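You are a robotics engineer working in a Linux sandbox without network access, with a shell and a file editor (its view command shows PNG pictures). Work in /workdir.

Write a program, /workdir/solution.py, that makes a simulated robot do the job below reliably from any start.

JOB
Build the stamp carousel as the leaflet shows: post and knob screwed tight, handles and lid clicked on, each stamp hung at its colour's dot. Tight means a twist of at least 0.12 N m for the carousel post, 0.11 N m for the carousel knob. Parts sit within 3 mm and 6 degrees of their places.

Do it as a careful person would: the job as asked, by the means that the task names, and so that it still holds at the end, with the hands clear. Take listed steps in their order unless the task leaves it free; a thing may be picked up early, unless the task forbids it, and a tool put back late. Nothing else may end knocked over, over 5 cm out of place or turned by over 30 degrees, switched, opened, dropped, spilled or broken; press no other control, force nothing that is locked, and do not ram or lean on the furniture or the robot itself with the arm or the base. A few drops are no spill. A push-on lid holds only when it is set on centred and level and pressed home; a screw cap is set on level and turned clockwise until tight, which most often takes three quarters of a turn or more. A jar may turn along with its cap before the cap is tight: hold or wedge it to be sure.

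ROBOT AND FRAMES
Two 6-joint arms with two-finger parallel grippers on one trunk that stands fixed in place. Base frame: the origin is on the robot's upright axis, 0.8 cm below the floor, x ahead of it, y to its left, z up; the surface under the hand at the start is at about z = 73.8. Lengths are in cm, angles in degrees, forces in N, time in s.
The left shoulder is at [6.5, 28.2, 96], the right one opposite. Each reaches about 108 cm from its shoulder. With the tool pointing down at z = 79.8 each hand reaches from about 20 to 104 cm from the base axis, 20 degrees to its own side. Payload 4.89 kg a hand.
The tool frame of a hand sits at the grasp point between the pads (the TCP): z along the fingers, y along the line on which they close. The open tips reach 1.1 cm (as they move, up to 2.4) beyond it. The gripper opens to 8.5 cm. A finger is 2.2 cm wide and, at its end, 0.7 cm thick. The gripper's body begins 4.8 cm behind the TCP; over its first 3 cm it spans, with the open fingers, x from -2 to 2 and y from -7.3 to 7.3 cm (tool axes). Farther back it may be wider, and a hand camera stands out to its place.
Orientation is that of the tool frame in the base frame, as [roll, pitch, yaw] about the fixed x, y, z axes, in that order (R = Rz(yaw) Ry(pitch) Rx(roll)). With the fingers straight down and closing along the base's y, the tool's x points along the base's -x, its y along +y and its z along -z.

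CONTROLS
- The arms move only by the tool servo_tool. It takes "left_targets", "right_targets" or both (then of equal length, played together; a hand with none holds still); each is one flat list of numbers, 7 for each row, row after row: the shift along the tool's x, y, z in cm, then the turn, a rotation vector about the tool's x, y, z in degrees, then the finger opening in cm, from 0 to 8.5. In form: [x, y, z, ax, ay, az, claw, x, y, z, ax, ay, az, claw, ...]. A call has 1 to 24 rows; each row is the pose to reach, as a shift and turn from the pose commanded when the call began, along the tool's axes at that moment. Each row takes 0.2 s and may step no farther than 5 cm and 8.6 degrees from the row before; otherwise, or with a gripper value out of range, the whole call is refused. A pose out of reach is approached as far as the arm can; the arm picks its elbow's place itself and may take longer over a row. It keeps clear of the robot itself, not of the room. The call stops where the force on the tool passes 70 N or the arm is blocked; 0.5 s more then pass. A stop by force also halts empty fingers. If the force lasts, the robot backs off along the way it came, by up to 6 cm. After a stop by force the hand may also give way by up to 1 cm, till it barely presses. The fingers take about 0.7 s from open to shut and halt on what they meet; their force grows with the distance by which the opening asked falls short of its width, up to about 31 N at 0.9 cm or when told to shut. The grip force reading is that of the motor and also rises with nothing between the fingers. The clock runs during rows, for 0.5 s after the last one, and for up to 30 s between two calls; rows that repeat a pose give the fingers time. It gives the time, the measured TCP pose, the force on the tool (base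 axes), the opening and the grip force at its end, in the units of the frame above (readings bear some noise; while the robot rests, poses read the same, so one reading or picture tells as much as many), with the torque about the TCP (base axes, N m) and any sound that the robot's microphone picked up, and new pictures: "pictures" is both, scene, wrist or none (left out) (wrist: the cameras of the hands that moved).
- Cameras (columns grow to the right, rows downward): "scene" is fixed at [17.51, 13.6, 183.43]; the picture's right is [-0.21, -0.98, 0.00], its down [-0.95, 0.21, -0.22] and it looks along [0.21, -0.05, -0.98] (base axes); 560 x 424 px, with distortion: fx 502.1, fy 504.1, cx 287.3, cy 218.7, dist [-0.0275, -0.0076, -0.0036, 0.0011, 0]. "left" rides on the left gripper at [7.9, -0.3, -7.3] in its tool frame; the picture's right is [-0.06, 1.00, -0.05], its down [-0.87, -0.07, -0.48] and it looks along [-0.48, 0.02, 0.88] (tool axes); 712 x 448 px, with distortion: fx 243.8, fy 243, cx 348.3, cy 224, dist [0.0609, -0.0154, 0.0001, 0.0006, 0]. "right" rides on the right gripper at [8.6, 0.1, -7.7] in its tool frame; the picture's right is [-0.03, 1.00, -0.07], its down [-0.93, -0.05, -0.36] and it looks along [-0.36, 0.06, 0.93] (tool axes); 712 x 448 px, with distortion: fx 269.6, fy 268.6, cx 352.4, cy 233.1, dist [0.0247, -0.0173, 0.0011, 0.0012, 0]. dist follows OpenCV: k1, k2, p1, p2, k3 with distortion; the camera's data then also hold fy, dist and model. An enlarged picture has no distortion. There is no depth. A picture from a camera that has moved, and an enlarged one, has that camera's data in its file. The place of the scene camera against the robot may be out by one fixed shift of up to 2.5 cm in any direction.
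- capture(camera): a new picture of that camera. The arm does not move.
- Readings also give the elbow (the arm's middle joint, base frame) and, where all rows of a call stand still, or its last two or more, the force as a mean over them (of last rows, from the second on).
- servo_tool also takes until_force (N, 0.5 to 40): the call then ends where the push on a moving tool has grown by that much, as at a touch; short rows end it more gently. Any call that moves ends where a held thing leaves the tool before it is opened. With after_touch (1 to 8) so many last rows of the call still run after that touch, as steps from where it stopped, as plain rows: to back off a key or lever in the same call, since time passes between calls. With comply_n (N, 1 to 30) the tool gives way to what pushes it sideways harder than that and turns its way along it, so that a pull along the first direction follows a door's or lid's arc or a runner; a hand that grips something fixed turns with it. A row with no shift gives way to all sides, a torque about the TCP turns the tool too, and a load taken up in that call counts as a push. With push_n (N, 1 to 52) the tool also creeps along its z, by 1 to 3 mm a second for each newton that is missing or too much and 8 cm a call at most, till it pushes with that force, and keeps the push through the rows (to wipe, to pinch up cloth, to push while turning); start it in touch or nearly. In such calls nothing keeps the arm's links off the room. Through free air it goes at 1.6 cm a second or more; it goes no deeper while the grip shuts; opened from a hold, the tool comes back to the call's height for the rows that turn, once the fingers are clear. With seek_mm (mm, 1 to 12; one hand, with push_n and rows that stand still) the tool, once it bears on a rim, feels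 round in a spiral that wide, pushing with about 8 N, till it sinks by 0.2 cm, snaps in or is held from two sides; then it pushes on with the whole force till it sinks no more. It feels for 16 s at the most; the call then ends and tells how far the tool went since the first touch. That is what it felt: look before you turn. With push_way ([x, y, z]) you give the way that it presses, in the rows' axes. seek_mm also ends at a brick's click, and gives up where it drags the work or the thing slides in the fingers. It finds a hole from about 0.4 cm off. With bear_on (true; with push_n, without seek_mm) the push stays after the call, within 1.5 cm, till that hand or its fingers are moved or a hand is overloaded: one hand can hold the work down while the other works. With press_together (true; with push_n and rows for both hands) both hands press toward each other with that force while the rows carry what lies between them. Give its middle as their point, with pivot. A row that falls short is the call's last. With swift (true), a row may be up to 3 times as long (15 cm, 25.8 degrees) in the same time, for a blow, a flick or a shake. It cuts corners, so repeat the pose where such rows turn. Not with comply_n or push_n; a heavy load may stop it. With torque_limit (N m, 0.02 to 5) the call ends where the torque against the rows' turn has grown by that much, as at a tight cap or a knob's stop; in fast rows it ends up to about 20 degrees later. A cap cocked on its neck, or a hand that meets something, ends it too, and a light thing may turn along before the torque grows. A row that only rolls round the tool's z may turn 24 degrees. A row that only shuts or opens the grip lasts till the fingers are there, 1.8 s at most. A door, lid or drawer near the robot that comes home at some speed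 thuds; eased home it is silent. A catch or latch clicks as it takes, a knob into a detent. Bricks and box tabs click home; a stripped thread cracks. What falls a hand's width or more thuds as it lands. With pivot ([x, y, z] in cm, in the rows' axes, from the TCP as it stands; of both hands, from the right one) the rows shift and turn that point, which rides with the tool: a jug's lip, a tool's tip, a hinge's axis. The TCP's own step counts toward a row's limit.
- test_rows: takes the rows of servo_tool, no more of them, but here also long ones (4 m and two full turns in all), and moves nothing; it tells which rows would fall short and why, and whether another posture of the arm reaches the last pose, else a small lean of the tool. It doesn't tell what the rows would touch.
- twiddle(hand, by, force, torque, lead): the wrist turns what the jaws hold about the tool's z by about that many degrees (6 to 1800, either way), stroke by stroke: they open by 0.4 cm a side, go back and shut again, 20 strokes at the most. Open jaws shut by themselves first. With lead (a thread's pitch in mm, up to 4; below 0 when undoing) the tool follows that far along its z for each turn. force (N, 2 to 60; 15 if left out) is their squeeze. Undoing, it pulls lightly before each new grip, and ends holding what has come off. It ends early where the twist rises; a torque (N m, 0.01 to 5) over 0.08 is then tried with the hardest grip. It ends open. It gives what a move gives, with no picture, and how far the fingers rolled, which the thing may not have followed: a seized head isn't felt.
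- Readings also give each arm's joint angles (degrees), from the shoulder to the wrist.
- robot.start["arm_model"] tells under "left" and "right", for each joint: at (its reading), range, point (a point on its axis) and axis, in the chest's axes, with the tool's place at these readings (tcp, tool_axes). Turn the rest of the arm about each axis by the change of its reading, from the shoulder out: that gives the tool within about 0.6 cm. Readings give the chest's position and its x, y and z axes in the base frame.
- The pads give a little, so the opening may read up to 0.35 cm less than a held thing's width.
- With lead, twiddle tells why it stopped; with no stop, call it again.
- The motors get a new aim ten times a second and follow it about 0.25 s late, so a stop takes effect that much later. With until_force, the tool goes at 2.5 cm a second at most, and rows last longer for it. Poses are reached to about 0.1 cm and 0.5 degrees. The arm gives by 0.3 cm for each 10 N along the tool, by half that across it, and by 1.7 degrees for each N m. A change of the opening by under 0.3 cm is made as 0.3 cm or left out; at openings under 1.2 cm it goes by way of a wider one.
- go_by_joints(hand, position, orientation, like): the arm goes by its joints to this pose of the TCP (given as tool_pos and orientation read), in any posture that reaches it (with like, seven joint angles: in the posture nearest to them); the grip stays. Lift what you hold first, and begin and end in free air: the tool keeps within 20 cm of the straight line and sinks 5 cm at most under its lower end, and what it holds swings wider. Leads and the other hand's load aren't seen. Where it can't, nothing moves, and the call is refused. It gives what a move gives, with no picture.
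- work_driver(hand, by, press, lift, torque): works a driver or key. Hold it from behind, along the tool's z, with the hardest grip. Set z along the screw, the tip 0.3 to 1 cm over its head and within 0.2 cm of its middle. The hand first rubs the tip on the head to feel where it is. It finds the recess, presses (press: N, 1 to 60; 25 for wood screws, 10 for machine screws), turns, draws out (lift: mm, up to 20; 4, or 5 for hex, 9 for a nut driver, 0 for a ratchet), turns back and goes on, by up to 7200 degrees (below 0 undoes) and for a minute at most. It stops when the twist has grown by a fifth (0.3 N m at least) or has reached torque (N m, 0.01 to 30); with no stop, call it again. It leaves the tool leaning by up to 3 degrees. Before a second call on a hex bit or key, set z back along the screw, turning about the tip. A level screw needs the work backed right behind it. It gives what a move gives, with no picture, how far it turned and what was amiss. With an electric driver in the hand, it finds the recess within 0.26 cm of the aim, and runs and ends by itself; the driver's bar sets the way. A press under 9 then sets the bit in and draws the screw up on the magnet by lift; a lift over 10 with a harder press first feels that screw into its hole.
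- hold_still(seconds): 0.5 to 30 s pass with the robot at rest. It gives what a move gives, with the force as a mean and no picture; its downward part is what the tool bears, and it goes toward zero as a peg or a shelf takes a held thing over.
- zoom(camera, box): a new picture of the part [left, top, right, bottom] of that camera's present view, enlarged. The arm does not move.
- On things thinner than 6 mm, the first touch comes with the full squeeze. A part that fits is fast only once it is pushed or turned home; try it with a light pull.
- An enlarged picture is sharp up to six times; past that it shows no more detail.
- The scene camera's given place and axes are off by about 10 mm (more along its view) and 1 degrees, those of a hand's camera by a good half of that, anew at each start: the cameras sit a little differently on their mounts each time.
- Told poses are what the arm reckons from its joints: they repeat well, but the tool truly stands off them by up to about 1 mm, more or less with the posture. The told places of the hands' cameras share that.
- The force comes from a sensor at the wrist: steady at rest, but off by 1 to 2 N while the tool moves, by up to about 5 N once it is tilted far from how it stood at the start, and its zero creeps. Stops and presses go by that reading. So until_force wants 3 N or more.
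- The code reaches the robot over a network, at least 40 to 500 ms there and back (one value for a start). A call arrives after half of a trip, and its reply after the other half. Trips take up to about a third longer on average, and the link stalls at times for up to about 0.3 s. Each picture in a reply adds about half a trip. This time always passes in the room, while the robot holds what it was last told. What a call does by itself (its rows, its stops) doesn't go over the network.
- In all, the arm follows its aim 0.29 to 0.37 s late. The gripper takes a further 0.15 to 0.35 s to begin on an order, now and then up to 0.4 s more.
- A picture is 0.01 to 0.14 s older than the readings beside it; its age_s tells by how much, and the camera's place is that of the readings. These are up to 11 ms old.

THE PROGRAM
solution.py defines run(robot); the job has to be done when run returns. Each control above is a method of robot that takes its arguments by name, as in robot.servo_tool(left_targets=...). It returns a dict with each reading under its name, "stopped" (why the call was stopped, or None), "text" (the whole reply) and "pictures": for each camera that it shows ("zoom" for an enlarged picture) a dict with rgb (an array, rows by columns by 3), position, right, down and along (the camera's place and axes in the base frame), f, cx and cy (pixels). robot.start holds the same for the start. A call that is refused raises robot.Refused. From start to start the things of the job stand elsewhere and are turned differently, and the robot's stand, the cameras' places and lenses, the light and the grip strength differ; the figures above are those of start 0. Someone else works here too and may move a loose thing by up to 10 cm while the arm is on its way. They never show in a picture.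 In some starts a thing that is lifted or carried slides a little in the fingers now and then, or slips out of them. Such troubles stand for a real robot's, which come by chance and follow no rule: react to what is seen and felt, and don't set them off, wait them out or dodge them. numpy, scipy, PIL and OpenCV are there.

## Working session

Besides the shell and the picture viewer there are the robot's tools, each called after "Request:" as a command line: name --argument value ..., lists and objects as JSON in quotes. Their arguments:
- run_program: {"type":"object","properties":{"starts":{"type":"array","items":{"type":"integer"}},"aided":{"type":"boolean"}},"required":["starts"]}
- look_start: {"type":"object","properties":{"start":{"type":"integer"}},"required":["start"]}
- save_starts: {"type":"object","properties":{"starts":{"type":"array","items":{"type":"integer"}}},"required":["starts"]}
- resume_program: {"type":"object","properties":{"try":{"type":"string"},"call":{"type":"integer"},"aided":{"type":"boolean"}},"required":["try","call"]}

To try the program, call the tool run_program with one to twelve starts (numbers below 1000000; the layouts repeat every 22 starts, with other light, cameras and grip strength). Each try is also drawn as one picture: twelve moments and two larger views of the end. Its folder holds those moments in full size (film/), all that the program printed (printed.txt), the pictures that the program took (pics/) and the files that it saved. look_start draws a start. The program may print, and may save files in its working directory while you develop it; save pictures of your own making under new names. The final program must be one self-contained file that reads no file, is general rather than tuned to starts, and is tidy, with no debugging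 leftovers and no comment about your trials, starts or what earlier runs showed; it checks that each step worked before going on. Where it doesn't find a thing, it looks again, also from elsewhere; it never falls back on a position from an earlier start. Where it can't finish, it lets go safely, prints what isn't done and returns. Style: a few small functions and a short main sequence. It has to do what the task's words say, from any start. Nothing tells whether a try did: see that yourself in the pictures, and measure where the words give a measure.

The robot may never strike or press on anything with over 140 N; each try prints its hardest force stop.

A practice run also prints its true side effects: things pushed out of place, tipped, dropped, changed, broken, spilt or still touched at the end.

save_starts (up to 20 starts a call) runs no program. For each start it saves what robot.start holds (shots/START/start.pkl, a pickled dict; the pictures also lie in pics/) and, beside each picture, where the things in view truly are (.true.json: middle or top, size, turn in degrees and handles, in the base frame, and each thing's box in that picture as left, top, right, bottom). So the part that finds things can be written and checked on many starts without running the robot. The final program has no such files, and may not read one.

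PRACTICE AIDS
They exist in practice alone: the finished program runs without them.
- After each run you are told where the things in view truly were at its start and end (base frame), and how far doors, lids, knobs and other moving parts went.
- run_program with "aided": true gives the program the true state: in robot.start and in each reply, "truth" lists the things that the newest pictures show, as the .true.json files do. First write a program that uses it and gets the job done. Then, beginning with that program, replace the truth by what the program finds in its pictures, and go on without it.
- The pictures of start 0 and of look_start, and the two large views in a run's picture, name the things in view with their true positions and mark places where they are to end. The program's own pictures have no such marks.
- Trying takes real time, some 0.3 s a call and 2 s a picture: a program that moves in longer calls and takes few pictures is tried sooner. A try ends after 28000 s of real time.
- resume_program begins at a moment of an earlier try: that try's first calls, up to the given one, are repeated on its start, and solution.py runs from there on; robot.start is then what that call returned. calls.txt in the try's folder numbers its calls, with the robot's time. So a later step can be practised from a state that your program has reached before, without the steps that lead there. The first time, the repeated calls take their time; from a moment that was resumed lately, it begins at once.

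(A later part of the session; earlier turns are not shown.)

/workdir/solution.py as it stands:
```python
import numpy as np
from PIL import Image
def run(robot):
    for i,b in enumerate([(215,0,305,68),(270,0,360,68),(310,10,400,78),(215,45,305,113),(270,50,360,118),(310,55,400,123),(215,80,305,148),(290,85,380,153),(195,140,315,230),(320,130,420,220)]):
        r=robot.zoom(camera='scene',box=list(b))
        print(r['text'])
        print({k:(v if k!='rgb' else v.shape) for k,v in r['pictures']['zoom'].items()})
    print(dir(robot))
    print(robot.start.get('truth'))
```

Request:
run_program --starts '[5]' --aided true

```text
start 5: the program ran to its end; ended at 3 s after 10 calls; force stops 0; side effects: none; picture: runs/003_start5/film.png
truly, at the start (base frame, cm): brass bearing middle [47.2, 29.3, 74.5], turned 74.0 degrees; slotted disc middle [59.4, 47.9, 75.0], turned -134.0 degrees; grey collar middle [51.7, 11.8, 74.5], turned -33.0 degrees; red stamp block middle [49.7, -6.7, 75.2], turned -9.0 degrees; orange stamp block middle [42.5, -1.7, 75.2], turned -133.0 degrees; yellow stamp block middle [53.8, -31.2, 74.7], turned 89.0 degrees; green stamp block middle [53.5, -15.8, 75.2], turned -119.0 degrees; blue stamp block middle [43.1, -10.0, 75.2], turned 84.0 degrees; purple stamp block middle [41.4, -26.9, 75.2], turned -177.0 degrees; small ink pad middle [58.3, 36.1, 74.9], turned -97.0 degrees; carousel post middle [65.8, 29.3, 79.6], turned 40.0 degrees; carousel knob middle [47.5, 8.4, 75.4], turned -133.0 degrees; stamp handle middle [73.2, -6.1, 74.9], turned -3.0 degrees; stamp handle middle [67.3, -14.9, 75.1], turned 1.0 degrees; stamp handle middle [79.3, -21.0, 74.5], turned 34.0 degrees; stamp handle middle [64.4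, -8.7, 75.1], turned 29.0 degrees
truly, at the end (base frame, cm): brass bearing middle [47.2, 29.3, 74.5], turned 74.0 degrees; slotted disc middle [59.4, 47.9, 75.0], turned -134.0 degrees; grey collar middle [51.7, 11.8, 74.5], turned -33.0 degrees; red stamp block middle [49.7, -6.7, 75.2], turned -9.0 degrees; orange stamp block middle [42.5, -1.7, 75.2], turned -133.0 degrees; yellow stamp block middle [53.8, -31.2, 74.7], turned 89.0 degrees; green stamp block middle [53.5, -15.8, 75.2], turned -119.0 degrees; blue stamp block middle [43.1, -10.0, 75.2], turned 84.0 degrees; purple stamp block middle [41.4, -26.9, 75.2], turned -177.0 degrees; small ink pad middle [58.3, 36.1, 74.9], turned -97.0 degrees; carousel post middle [65.8, 29.3, 79.6], turned 40.0 degrees; carousel knob middle [47.5, 8.4, 75.4], turned -133.0 degrees; stamp handle middle [73.2, -6.1, 74.9], turned -3.0 degrees; stamp handle middle [67.3, -14.9, 75.1], turned 1.0 degrees; stamp handle middle [79.3, -21.0, 74.5], turned 34.0 degrees; stamp handle middle [64.4, -8.7, 75.1], turned 29.0 degrees
'__getattribute__', '__getstate__', '__gt__', '__hash__', '__init__', '__init_subclass__', '__le__', '__lt__', '__module__', '__ne__', '__new__', '__reduce__', '__reduce_ex__', '__repr__', '__setattr__', '__sizeof__', '__static_attributes__', '__str__', '__subclasshook__', '__weakref__', '_answer', '_n', 'start']
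[{'name': 'brass bearing', 'centre': [47.2, 29.3, 74.5], 'size': [3.0, 2.9, 0.9], 'yaw': 74.0, 'tilt': 0, 'foot_top_z': [74.0, 75.0]}, {'name': 'slotted disc', 'centre': [59.4, 47.9, 75.0], 'size': [14.0, 14.1, 1.9], 'yaw': -134.0, 'tilt': 0, 'foot_top_z': [74.0, 75.9]}, {'name': 'grey collar', 'centre': [51.7, 11.8, 74.5], 'size': [2.3, 2.1, 0.9], 'yaw': -33.0, 'tilt': 0, 'foot_top_z': [74.0, 74.9]}, {'name': 'red stamp block', 'centre': [49.7, -6.7, 75.2], 'size': [3.9, 2.1, 2.4], 'yaw': -9.0, 'tilt': 0, 'foot_top_z': [74.0, 76.4]}, {'name': 'orange stamp block', 'centre': [42.5, -1.7, 75.2], 'size': [3.9, 2.1, 2.4], 'yaw': -133.0, 'tilt': 0, 'foot_top_z': [74.0, 76.4]}, {'name': 'yellow stamp block', 'centre': [53.8, -31.2, 74.7], 'size': [3.9, 2.1, 2.4], 'yaw': 89.0, 'tilt': 0, 'foot_top_z': [73.5, 75.8]}, {'name': 'green stamp block', 'centre': [53.5, -15.8, 75.2], 'size': [3.9, 2.1, 2.4], 'yaw': -119.0, 'tilt': 0, 'foot_top_z': [74.0, 76.4]}, {'name': 'blue stamp block', 'centre': [43.1, -10.0, 75.2], 'size': [3.9, 2.1, 2.4], 'yaw': 84.0, 'tilt': 0, 'foot_top_z': [74.0, 76.4]}, {'name': 'purple stamp block', 'centre': [41.4, -26.9, 75.2], 'size': [3.9, 2.1, 2.4], 'yaw': -177.0, 'tilt': 0, 'foot_top_z': [74.0, 76.4]}, {'name': 'small ink pad', 'centre': [58.3, 36.1, 74.9], 'size': [4.9, 7.2, 1.8], 'yaw': -97.0, 'tilt': 0, 'foot_top_z': [74.0, 75.8]}, {'name': 'carousel post', 'centre': [65.8, 29.3, 79.6], 'size': [2.1, 2.1, 11.2], 'yaw': 40.0, 'tilt': 0, 'foot_top_z': [74.0, 85.3]}, {'name': 'carousel knob', 'centre': [47.5, 8.4, 75.4], 'size': [2.8, 2.8, 2.7], 'yaw': -133.0, 'tilt': 0, 'foot_top_z': [74.0, 76.8]}, {'name': 'stamp handle', 'centre': [73.2, -6.1, 74.9], 'size': [2.3, 2.3, 5.4], 'yaw': -3.0, 'tilt': 75, 'foot_top_z': [73.2, 76.7]}, {'name': 'stamp handle',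 'centre': [67.3, -14.9, 75.1], 'size': [2.3, 2.3, 5.4], 'yaw': 1.0, 'tilt': 85, 'foot_top_z': [73.7, 76.4]}, {'name': 'stamp handle', 'centre': [79.3, -21.0, 74.5], 'size': [2.3, 2.3, 5.4], 'yaw': 34.0, 'tilt': 84, 'foot_top_z': [72.7, 76.3]}, {'name': 'stamp handle', 'centre': [64.4, -8.7, 75.1], 'size': [2.3, 2.3, 5.4], 'yaw': 29.0, 'tilt': 85, 'foot_top_z': [73.7, 76.4]}]
```

```bash
cd /workdir && ls -R runs/003_start5; head -c 2500 runs/003_start5/printed.txt; cat runs/003_start5/calls.txt
```

```text
runs/003_start5:
calls.txt
film
film.png
pics
printed.txt
solution.py

runs/003_start5/film:
00_0s.png
01_0s.png
02_0s.png
03_0s.png
04_0s.png
05_0s.png
06_3s.png
07_3s.png
08_3s.png
09_3s.png
10_3s.png
11_3s.png

runs/003_start5/pics:
000_left.json
000_left.png
000_right.json
000_right.png
000_scene.json
000_scene.png
001_zoom.json
001_zoom.png
002_zoom.json
002_zoom.png
003_zoom.json
003_zoom.png
004_zoom.json
004_zoom.png
005_zoom.json
005_zoom.png
006_zoom.json
006_zoom.png
007_zoom.json
007_zoom.png
008_zoom.json
008_zoom.png
009_zoom.json
009_zoom.png
010_zoom.json
010_zoom.png
6.10 times; it has an f, cx and cy of its own
{'position': array([ 16.45,  -7.47, 179.65]), 'right': array([ 0.2259, -0.9742,  0.    ]), 'down': array([-0.9127, -0.2116, -0.3497]), 'along': array([ 0.3406,  0.079 , -0.9369]), 'f': 2939.2, 'cx': 493.5, 'cy': 1346.0, 'age_s': 0.038, 'rgb': (420, 560, 3)}
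6.10 times; it has an f, cx and cy of its own
{'position': array([ 16.45,  -7.47, 179.65]), 'right': array([ 0.2259, -0.9742,  0.    ]), 'down': array([-0.9127, -0.2116, -0.3497]), 'along': array([ 0.3406,  0.079 , -0.9369]), 'f': 2939.2, 'cx': 156.0, 'cy': 1346.0, 'age_s': 0.038, 'rgb': (420, 560, 3)}
6.10 times; it has an f, cx and cy of its own
{'position': array([ 16.45,  -7.47, 179.65]), 'right': array([ 0.2259, -0.9742,  0.    ]), 'down': array([-0.9127, -0.2116, -0.3497]), 'along': array([ 0.3406,  0.079 , -0.9369]), 'f': 2939.2, 'cx': -89.0, 'cy': 1284.6, 'age_s': 0.048, 'rgb': (420, 560, 3)}
6.12 times; it has an f, cx and cy of its own
{'position': array([ 16.45,  -7.47, 179.65]), 'right': array([ 0.2259, -0.9742,  0.    ]), 'down': array([-0.9127, -0.2116, -0.3497]), 'along': array([ 0.3406,  0.079 , -0.9369]), 'f': 2946.4, 'cx': 493.6, 'cy': 1071.1, 'age_s': 0.048, 'rgb': (420, 560, 3)}
6.12 times; it has an f, cx and cy of its own
{'position': array([ 16.45,  -7.47, 179.65]), 'right': array([ 0.2259, -0.9742,  0.    ]), 'down': array([-0.9127, -0.2116, -0.3497]), 'along': array([ 0.3406,  0.079 , -0.9369]), 'f': 2950.0, 'cx': 155.6, 'cy': 1041.4, 'age_s': 0.048, 'rgb': (420, 560, 3)}
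6.12 times; it has an f, cx and cy of its own
{'position': array([ 16.45,  -7.47, 179.65]), 'right': array([ 0.2259, -0.9742,  0.    ]), 'down': array([-0.9127, -0.2116, -0.3497]), 'along': array([ 0.3406,  0.079 , -0.9369]), 'f': 2946.4, 'cx': -89.7, 'cy': 1009.6, 'age_s': 0.049, 'rgb': (420, 560, 3)}
6.14 times; it has an f, cx and cy of its own
{'position': array([ 16.45,  -7.47, 179.65]), 'right': array([ 0.2259, -0.9742,  0.    ]), 'down': array([-0.9127, -0.2116, -0.3497]), 'along': array([ 0.3406,  0.079 , -0.9369]), 'f': 2957.3, 'cx': 494.0, 'cy': 858.0, 'age_s': 0.039, 'rgb': (420, 560, 3)}
6.13 times; it has an f, cx and cy of its own
{'position': array([ 16.45,  -7.47, 179.65]), 'right': array([ 0.2259, -0.9742,  0.    ]), 'down': array([-0.9127, -0.2116, -0.3497]), 'along': array([ 0.3406,  0.079 , -0.9369]), 'f': 2953.7, 'cx': 32.8, 'cy': 826.5, 'age_s': 0.049, 'rgb': (420, 560, 3)}
4.65 times; it has an f, cx and cy of its own
{'position': array([ 16.41 0.1 s zoom
2 0.4 s zoom
3 0.7 s zoom
4 1.0 s zoom
5 1.3 s zoom
6 1.6 s zoom
7 1.9 s zoom
8 2.2 s zoom
9 2.5 s zoom
10 2.8 s zoom
```

```bash
cd /workdir && cat > tmp/mont.py <<'E'
import sys
from PIL import Image, ImageDraw
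# usage: mont.py out cols scale files...
out,cols,sc=sys.argv[1],int(sys.argv[2]),float(sys.argv[3]); fs=sys.argv[4:]
ims=[Image.open(f).convert('RGB') for f in fs]
ims=[i.resize((int(i.width*sc),int(i.height*sc)),Image.LANCZOS) for i in ims]
w=max(i.width for i in ims);h=max(i.height for i in ims)
M=Image.new('RGB',(w*cols,h*((len(ims)+cols-1)//cols)))
for k,i in enumerate(ims):
    ImageDraw.Draw(i).text((2,2),fs[k].split('/')[-1][:-4],fill=(255,255,0))
    M.paste(i,((k%cols)*w,(k//cols)*h))
M.save(out)
E
python3 tmp/mont.py tmp/a.png 3 1 runs/003_start5/pics/00[1-9]_zoom.png
```

```text
(no output)
```

View /workdir/tmp/a.png

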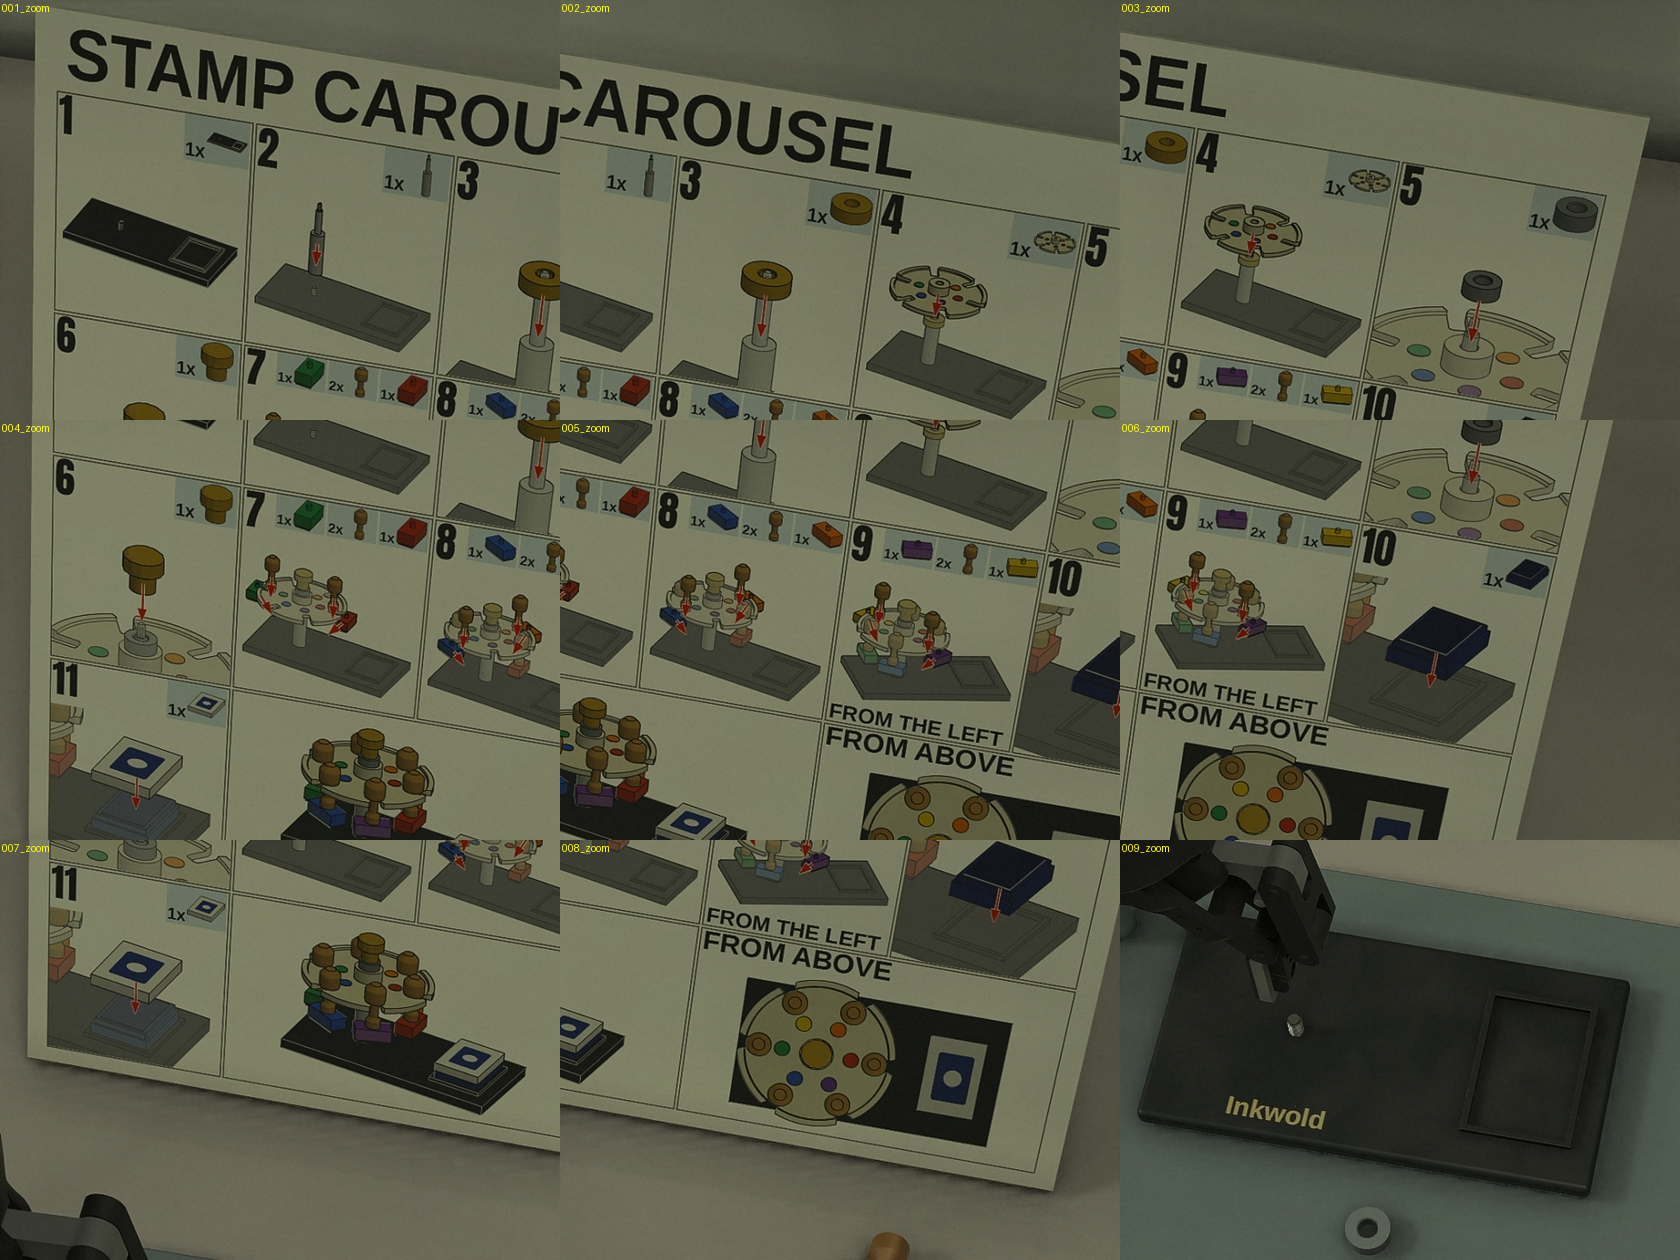

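View /workdir/runs/003_start5/film.png

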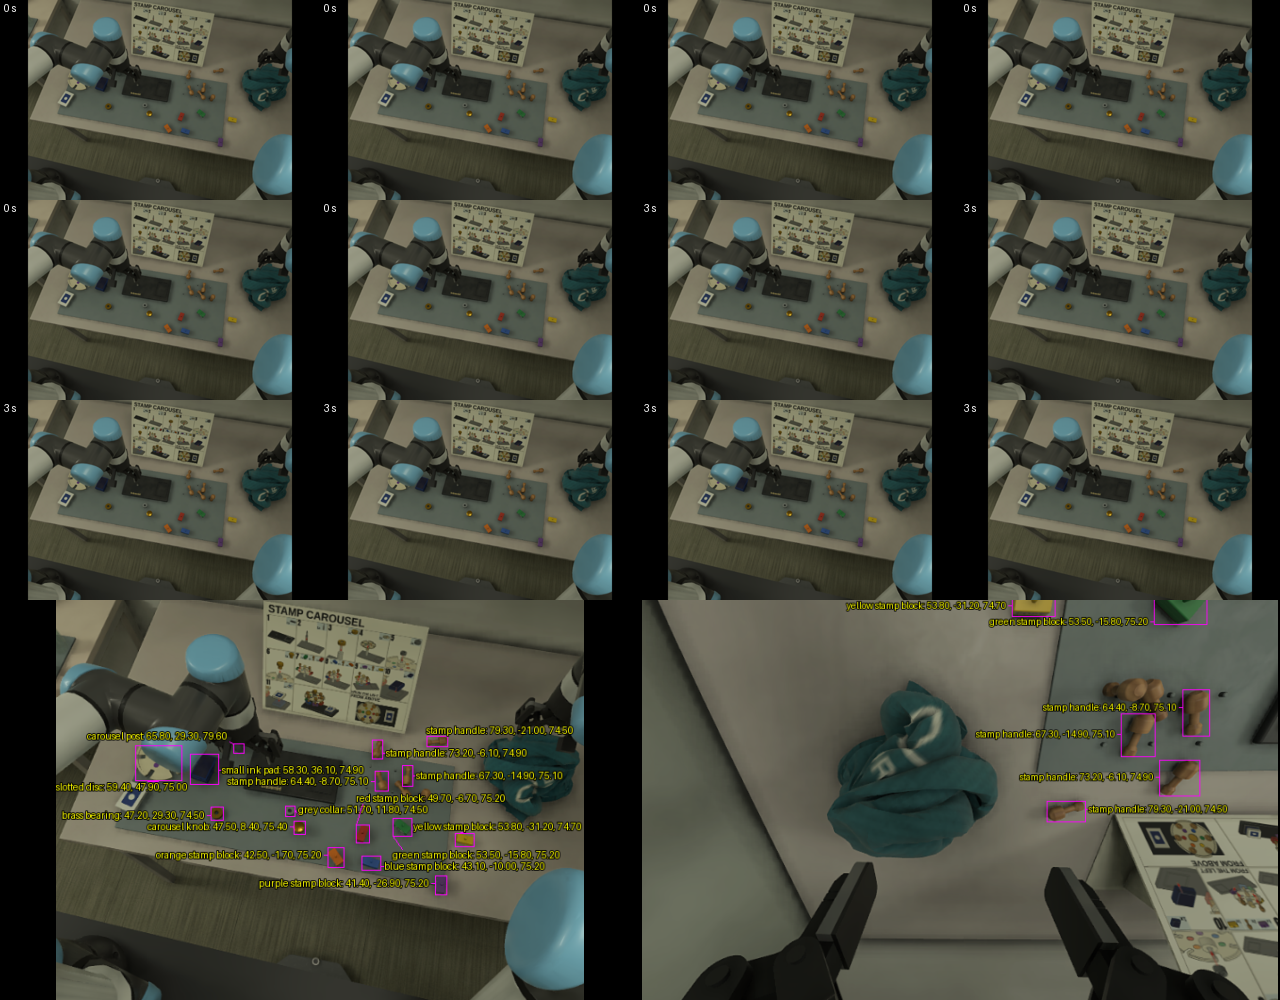

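View /workdir/runs/003_start5/pics/010_zoom.png

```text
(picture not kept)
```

```bash
cd /workdir && cat > tmp/base.py <<'E'
import numpy as np, cv2, time, pickle
from scipy.spatial.transform import Rotation as Rot

def down(yaw=0.0):
    return Rot.from_euler('z',yaw,degrees=True).as_matrix()@np.diag([-1.,1,-1])

class Arm:
    def __init__(s,robot,side):
        s.robot,s.side=robot,side
        s.take(robot.start); s.cp,s.cR=s.p.copy(),s.R.copy(); s.claw=min(8.5,s.width)
    def take(s,r):
        s.r=r
        s.p=np.array(r[s.side+'_tool_pos']); s.R=Rot.from_euler('xyz',r[s.side+'_orientation'],degrees=True).as_matrix()
        s.width=r[s.side+'_grip_width']; s.F=np.array(r[s.side+'_ft_force']); s.M=np.array(r[s.side+'_moment'])
    def go(s,p=None,R=None,claw=None,step=4.8,hold=0,**kw):
        p=s.cp if p is None else np.array(p,float); R=s.cR if R is None else R
        if claw is not None: s.claw=claw
        while True:
            d=s.cR.T@(p-s.cp); w=Rot.from_matrix(s.cR.T@R).as_rotvec(degrees=True)
            n=int(max(1,np.ceil(np.linalg.norm(d)/step),np.ceil(np.linalg.norm(w)/8.4)))
            m=min(n,24-hold)
            rows=[[*(d*k/n),*(w*k/n),s.claw] for k in range(1,m+1)]
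            rows+=[rows[-1]]*hold
            r=s.robot.servo_tool(**{s.side+'_targets':[float(v) for v in np.ravel(rows)]},**kw)
            s.take(r)
            s.cp=s.cp+s.cR@d*m/n; s.cR=s.cR@Rot.from_rotvec(w*m/n,degrees=True).as_matrix()
            if r['stopped']:
                s.cp,s.cR=s.p.copy(),s.R.copy(); return r
            if m==n: return r

def project(pic,P):
    d=np.atleast_2d(P)-pic['position']
    z=d@pic['along']; x=d@pic['right']/z; y=d@pic['down']/z
    if 'dist' in pic:
        k1,k2,p1,p2,k3=pic['dist']; r2=x*x+y*y; k=1+k1*r2+k2*r2*r2
        x,y=x*k+2*p1*x*y+p2*(r2+2*x*x),y*k+p1*(r2+2*y*y)+2*p2*x*y
    return np.stack([pic['cx']+pic['f']*x,pic['cy']+pic.get('fy',pic['f'])*y],-1)
E
cat tmp/base.py > solution.py; cat >> solution.py <<'E'
def run(robot):
    L,R=Arm(robot,'left'),Arm(robot,'right')
    T={t['name']:t for t in robot.start['truth']}
    def look(A,P,size,yaw=0,h=6,back=0):
        P=np.array(P)
        A.go([*A.cp[:2],98])
        A.go([P[0]-back,P[1],98],down(yaw))
        r=A.go(P+[-back,0,h],pictures='wrist')
        pic=r['pictures'][A.side]
        u,v=project(pic,P)[0]; w=size*pic['f']/((P-pic['position'])@pic['along'])/2
        z=robot.zoom(camera=A.side,box=[int(u-w*1.59),int(v-w),int(u+w*1.59),int(v+w)])
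        print(z['text'], z['pictures']['zoom']['rgb'].shape)
        return r
    t=time.time()
    r=look(L,T['slotted disc']['centre'],16,h=14); print(r['text']); print(r['truth'])
    look(L,T['small ink pad']['centre'],9,h=10,back=3)
    look(L,[44,50,75],9,h=10,back=3)
    look(L,T['brass bearing']['centre'],4.5)
    look(L,T['grey collar']['centre'],4.5)
    look(L,T['carousel knob']['centre'],4.5,back=5)
    look(L,T['carousel post']['centre'],14,h=6,back=12)
    look(L,[64,18,76],4,h=5,back=3)
    look(L,[66,4,76],9,h=8,back=3)
    L.go([*L.cp[:2],100]); L.go([50,50,100])
    look(R,T['red stamp block']['centre'],4.5,back=5)
    look(R,T['orange stamp block']['centre'],4.5,back=0)
    for t in robot.start['truth']:
        if t['name']=='stamp handle':
            r=look(R,t['centre'],7,back=2)
            print(r['truth'])
    r=look(R,[67,-20,75],7,back=2); print(r['truth'])
    print(time.time())
E
```

```text
(no output)
```

Request:
run_program --starts '[5]' --aided true

```text
start 5: the program crashed; ended at 37 s after 28 calls; force stops 0; side effects: none; picture: runs/004_start5/film.png
truly, at the start (base frame, cm): brass bearing middle [47.2, 29.3, 74.5], turned 74.0 degrees; slotted disc middle [59.4, 47.9, 75.0], turned -134.0 degrees; grey collar middle [51.7, 11.8, 74.5], turned -33.0 degrees; red stamp block middle [49.7, -6.7, 75.2], turned -9.0 degrees; orange stamp block middle [42.5, -1.7, 75.2], turned -133.0 degrees; yellow stamp block middle [53.8, -31.2, 74.7], turned 89.0 degrees; green stamp block middle [53.5, -15.8, 75.2], turned -119.0 degrees; blue stamp block middle [43.1, -10.0, 75.2], turned 84.0 degrees; purple stamp block middle [41.4, -26.9, 75.2], turned -177.0 degrees; small ink pad middle [58.3, 36.1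, 74.9], turned -97.0 degrees; carousel post middle [65.8, 29.3, 79.6], turned 40.0 degrees; carousel knob middle [47.5, 8.4, 75.4], turned -133.0 degrees; stamp handle middle [73.2, -6.1, 74.9], turned -3.0 degrees; stamp handle middle [67.3, -14.9, 75.1], turned 1.0 degrees; stamp handle middle [79.3, -21.0, 74.5], turned 34.0 degrees; stamp handle middle [64.4, -8.7, 75.1], turned 29.0 degrees
truly, at the end (base frame, cm): brass bearing middle [47.2, 29.3, 74.5], turned 74.0 degrees; slotted disc middle [59.4, 47.9, 75.0], turned -134.0 degrees; grey collar middle [51.7, 11.8, 74.5], turned -33.0 degrees; red stamp block middle [49.7, -6.7, 75.2], turned -9.0 degrees; orange stamp block middle [42.5, -1.7, 75.2], turned -133.0 degrees; yellow stamp block middle [53.8, -31.2, 74.7], turned 89.0 degrees; green stamp block middle [53.5, -15.8, 75.2], turned -119.0 degrees; blue stamp block middle [43.1, -10.0, 75.2], turned 84.0 degrees; purple stamp block middle [41.4, -26.9, 75.2], turned -177.0 degrees; small ink pad middle [58.3, 36.1, 74.9], turned -97.0 degrees; carousel post middle [65.8, 29.3, 79.6], turned 40.0 degrees; carousel knob middle [47.5, 8.4, 75.4], turned -133.0 degrees; stamp handle middle [73.2, -6.1, 74.9], turned -3.0 degrees; stamp handle middle [67.3, -14.9, 75.1], turned 1.0 degrees; stamp handle middle [79.3, -21.0, 74.5], turned 34.0 degrees; stamp handle middle [64.4, -8.7, 75.1], turned 29.0 degrees
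ize': [3.9, 2.1, 2.4], 'yaw': 89.0, 'tilt': 0, 'foot_top_z': [73.5, 75.8]}, {'name': 'green stamp block', 'centre': [53.5, -15.8, 75.2], 'size': [3.9, 2.1, 2.4], 'yaw': -119.0, 'tilt': 0, 'foot_top_z': [74.0, 76.4]}, {'name': 'blue stamp block', 'centre': [43.1, -10.0, 75.2], 'size': [3.9, 2.1, 2.4], 'yaw': 84.0, 'tilt': 0, 'foot_top_z': [74.0, 76.4]}, {'name': 'purple stamp block', 'centre': [41.4, -26.9, 75.2], 'size': [3.9, 2.1, 2.4], 'yaw': -177.0, 'tilt': 0, 'foot_top_z': [74.0, 76.4]}, {'name': 'small ink pad', 'centre': [58.3, 36.1, 74.9], 'size': [4.9, 7.2, 1.8], 'yaw': -97.0, 'tilt': 0, 'foot_top_z': [74.0, 75.8]}, {'name': 'carousel post', 'centre': [65.8, 29.3, 79.6], 'size': [2.1, 2.1, 11.2], 'yaw': 40.0, 'tilt': 0, 'foot_top_z': [74.0, 85.3]}, {'name': 'carousel knob', 'centre': [47.5, 8.4, 75.4], 'size': [2.8, 2.8, 2.7], 'yaw': -133.0, 'tilt': 0, 'foot_top_z': [74.0, 76.8]}, {'name': 'stamp handle', 'centre': [73.2, -6.1, 74.9], 'size': [2.3, 2.3, 5.4], 'yaw': -3.0, 'tilt': 75, 'foot_top_z': [73.2, 76.7]}, {'name': 'stamp handle', 'centre': [67.3, -14.9, 75.1], 'size': [2.3, 2.3, 5.4], 'yaw': 1.0, 'tilt': 85, 'foot_top_z': [73.7, 76.4]}, {'name': 'stamp handle', 'centre': [79.3, -21.0, 74.5], 'size': [2.3, 2.3, 5.4], 'yaw': 34.0, 'tilt': 84, 'foot_top_z': [72.7, 76.3]}, {'name': 'stamp handle', 'centre': [64.4, -8.7, 75.1], 'size': [2.3, 2.3, 5.4], 'yaw': 29.0, 'tilt': 85, 'foot_top_z': [73.7, 76.4]}]
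3.32 times; it has an f, cx and cy of its own (449, 712, 3)
3.34 times; it has an f, cx and cy of its own (449, 712, 3)
5.09 times; it has an f, cx and cy of its own (449, 712, 3)
5.09 times; it has an f, cx and cy of its own (449, 712, 3)
5.71 times; it has an f, cx and cy of its own (449, 712, 3)
Traceback (most recent call last):
  File "solution.py", line 58, in run
    look(L,T['carousel post']['centre'],14,h=6,back=12)
    ~~~~^^^^^^^^^^^^^^^^^^^^^^^^^^^^^^^^^^^^^^^^^^^^^^^
  File "solution.py", line 48, in look
    z=robot.zoom(camera=A.side,box=[int(u-w*1.59),int(v-w),int(u+w*1.59),int(v+w)])
Refused: 529 is not a number from 0 to 448
```

```bash
cd /workdir; ls runs/004_start5/pics | grep png; head -c 1200 runs/004_start5/printed.txt; python3 tmp/mont.py tmp/a.png 2 1 runs/004_start5/pics/*zoom.png runs/004_start5/pics/0[2-9]*left.png
```

```text
000_left.png
000_right.png
000_scene.png
003_left.png
005_zoom.png
008_left.png
009_zoom.png
013_left.png
014_zoom.png
018_left.png
019_zoom.png
023_left.png
024_zoom.png
028_left.png
029_zoom.png
033_left.png
2.11 times; it has an f, cx and cy of its own (449, 712, 3)
time: 5.2
left_tool_pos: [59.34, 47.92, 88.97]
left_orientation: [-179.9, -0.1, 180.0]
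left_ft_force: [0.2, -0.3, 0.6]
left_moment: [0.05, 0.01, 0.01]
left_grip_width: 8.51
left_finger_force: 0.0
left_joint angles: [-20.8, 14.9, 0.0, 112.7, 127.5, 90.0, -20.8]
left_elbow: [16.39, 45.19, 137.09]
right_tool_pos: [70.29, -38.81, 99.31]
right_orientation: [-180.0, -0.1, 179.9]
right_ft_force: [0.3, 0.3, -0.5]
right_moment: [-0.05, 0.05, -0.02]
right_grip_width: 8.51
right_finger_force: 0.1
right_joint angles: [-9.2, 21.6, 0.0, 86.2, 107.8, 90.0, -9.1]
right_elbow: [21.6, -43.8, 135.5]
left joints allow a turn about the tool's z of: [150.0, -190.0]
chest position: [0.02, -0.0, 95.98]
chest axes: [[1.0, 0.0, 0.0], [0.0, 1.0, 0.0], [0.0, 0.0, 1.0]]
[{'name': 'brass bearing', 'centre': [47.2, 29.3, 74.5], 'size': [3.0, 2.9, 0.9], 'yaw': 74.0, 'tilt': 0, 'foot_top_z': [74.0, 75.0]}, {'name': 'slotted disc', 'centre': [59.4, 47.9, 75.0], 'size': [14.0, 14.1, 1.9], 'yaw': -134.0, 'tilt': 0, 'foot_top_z': [74.0, 75.9]}, {'name': 'grey collar', 'centre': [51.7, 11.8, 74.5], 'size': [2.3, 2.1, 0.9], 'yaw': -33.0, 'tilt': 0, 'foot_top_z'
```

```bash
cd /workdir && python3 tmp/mont.py tmp/a.png 2 1 runs/004_start5/pics/*zoom.png runs/004_start5/pics/033_left.png
```

```text
(no output)
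```

View /workdir/tmp/a.png

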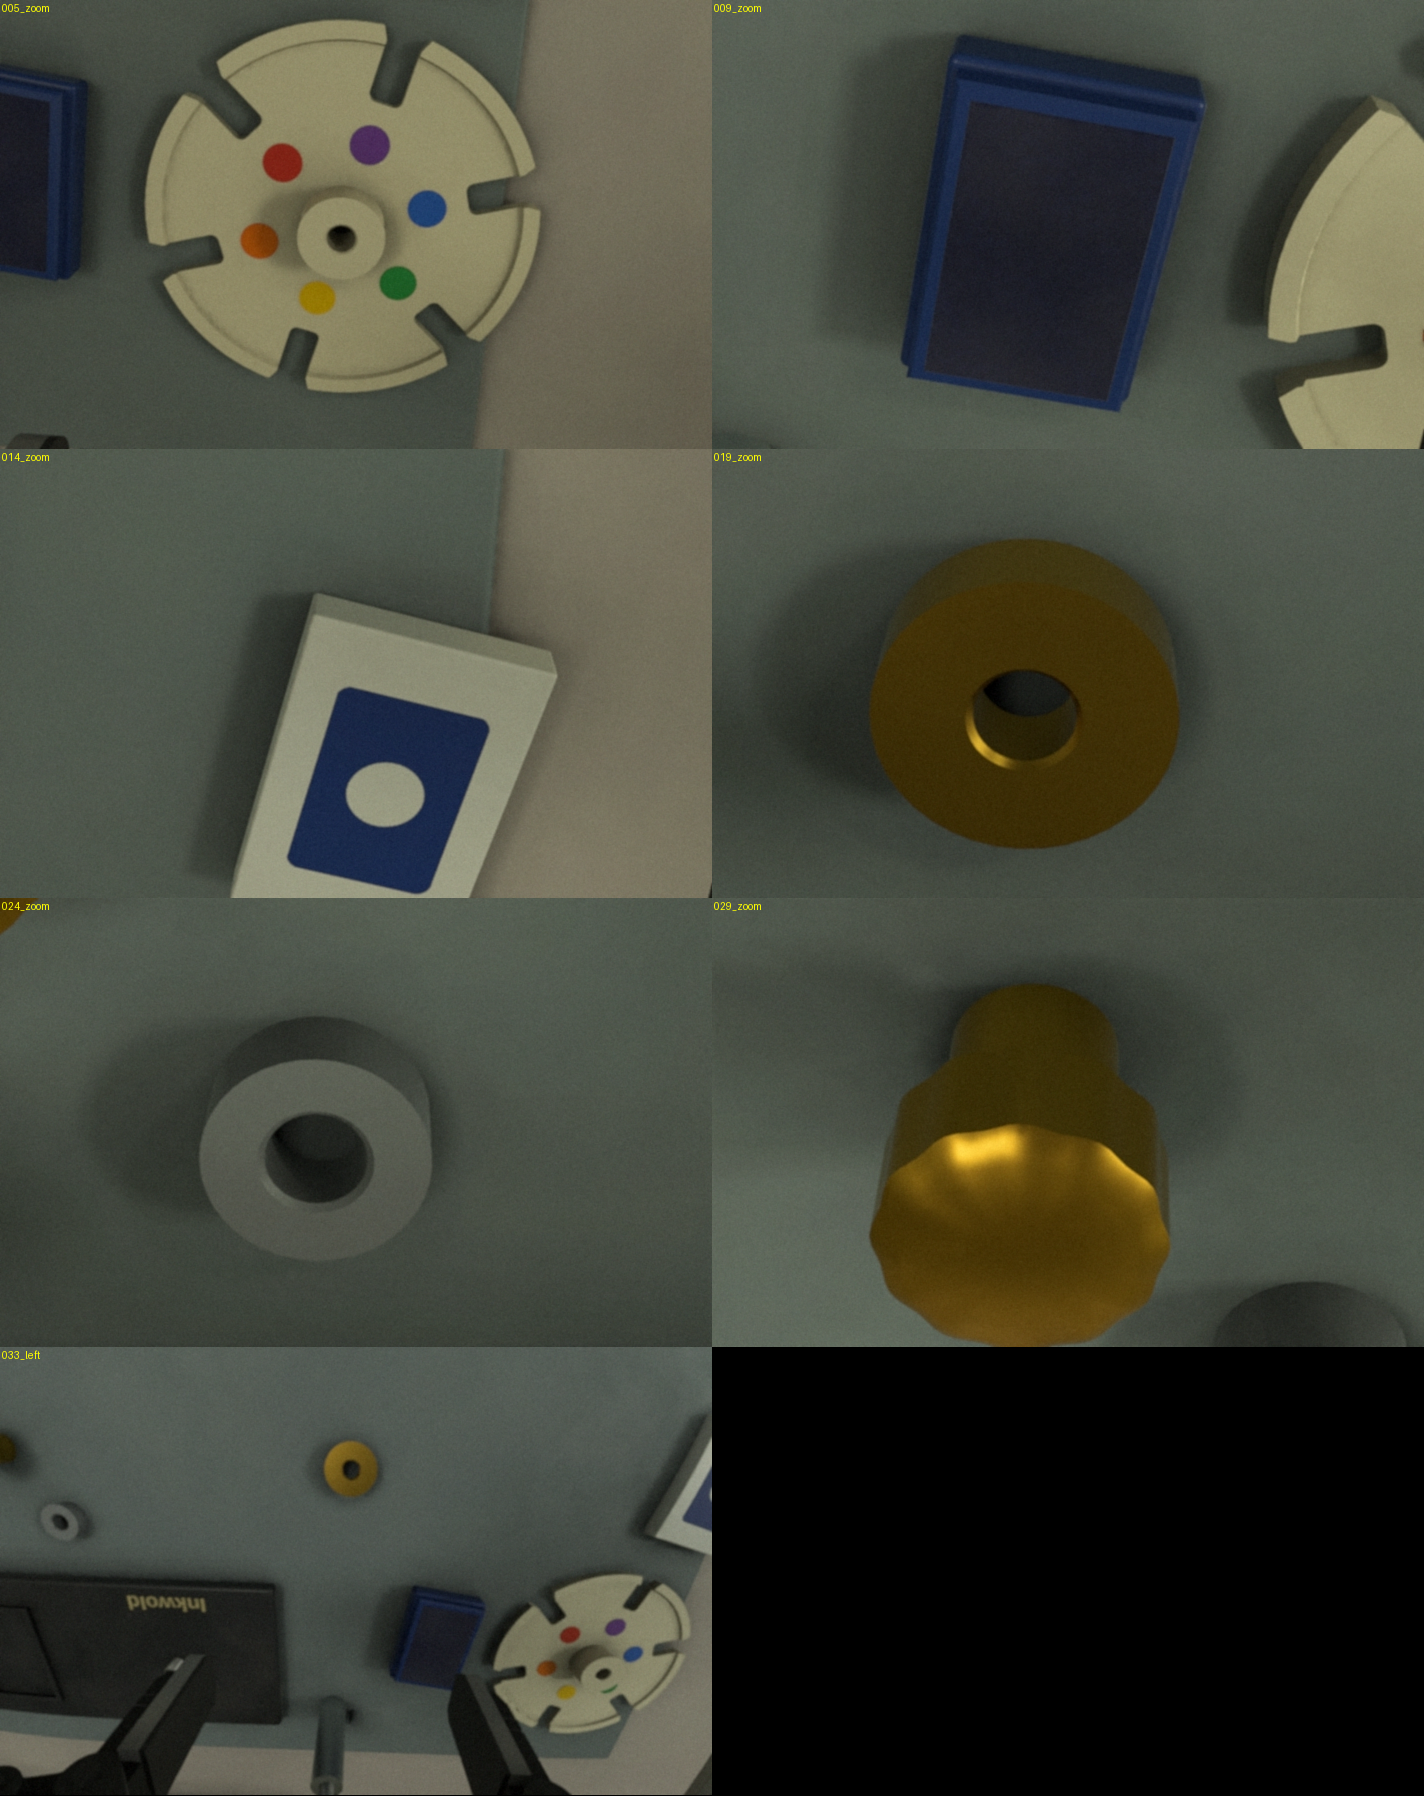

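Request:
save_starts --starts '[22,23,27,32,44,54,76,1022,1032]'

```text
shots/22: start.pkl, pics/000_scene.true.json, pics/000_right.true.json, pics/000_left.true.json
shots/23: start.pkl, pics/000_scene.true.json, pics/000_right.true.json, pics/000_left.true.json
shots/27: start.pkl, pics/000_scene.true.json, pics/000_right.true.json, pics/000_left.true.json
shots/32: start.pkl, pics/000_scene.true.json, pics/000_right.true.json, pics/000_left.true.json
shots/44: start.pkl, pics/000_scene.true.json, pics/000_right.true.json, pics/000_left.true.json
shots/54: start.pkl, pics/000_scene.true.json, pics/000_right.true.json, pics/000_left.true.json
shots/76: start.pkl, pics/000_scene.true.json, pics/000_right.true.json, pics/000_left.true.json
shots/1022: start.pkl, pics/000_scene.true.json, pics/000_right.true.json, pics/000_left.true.json
shots/1032: start.pkl, pics/000_scene.true.json, pics/000_right.true.json, pics/000_left.true.json
```

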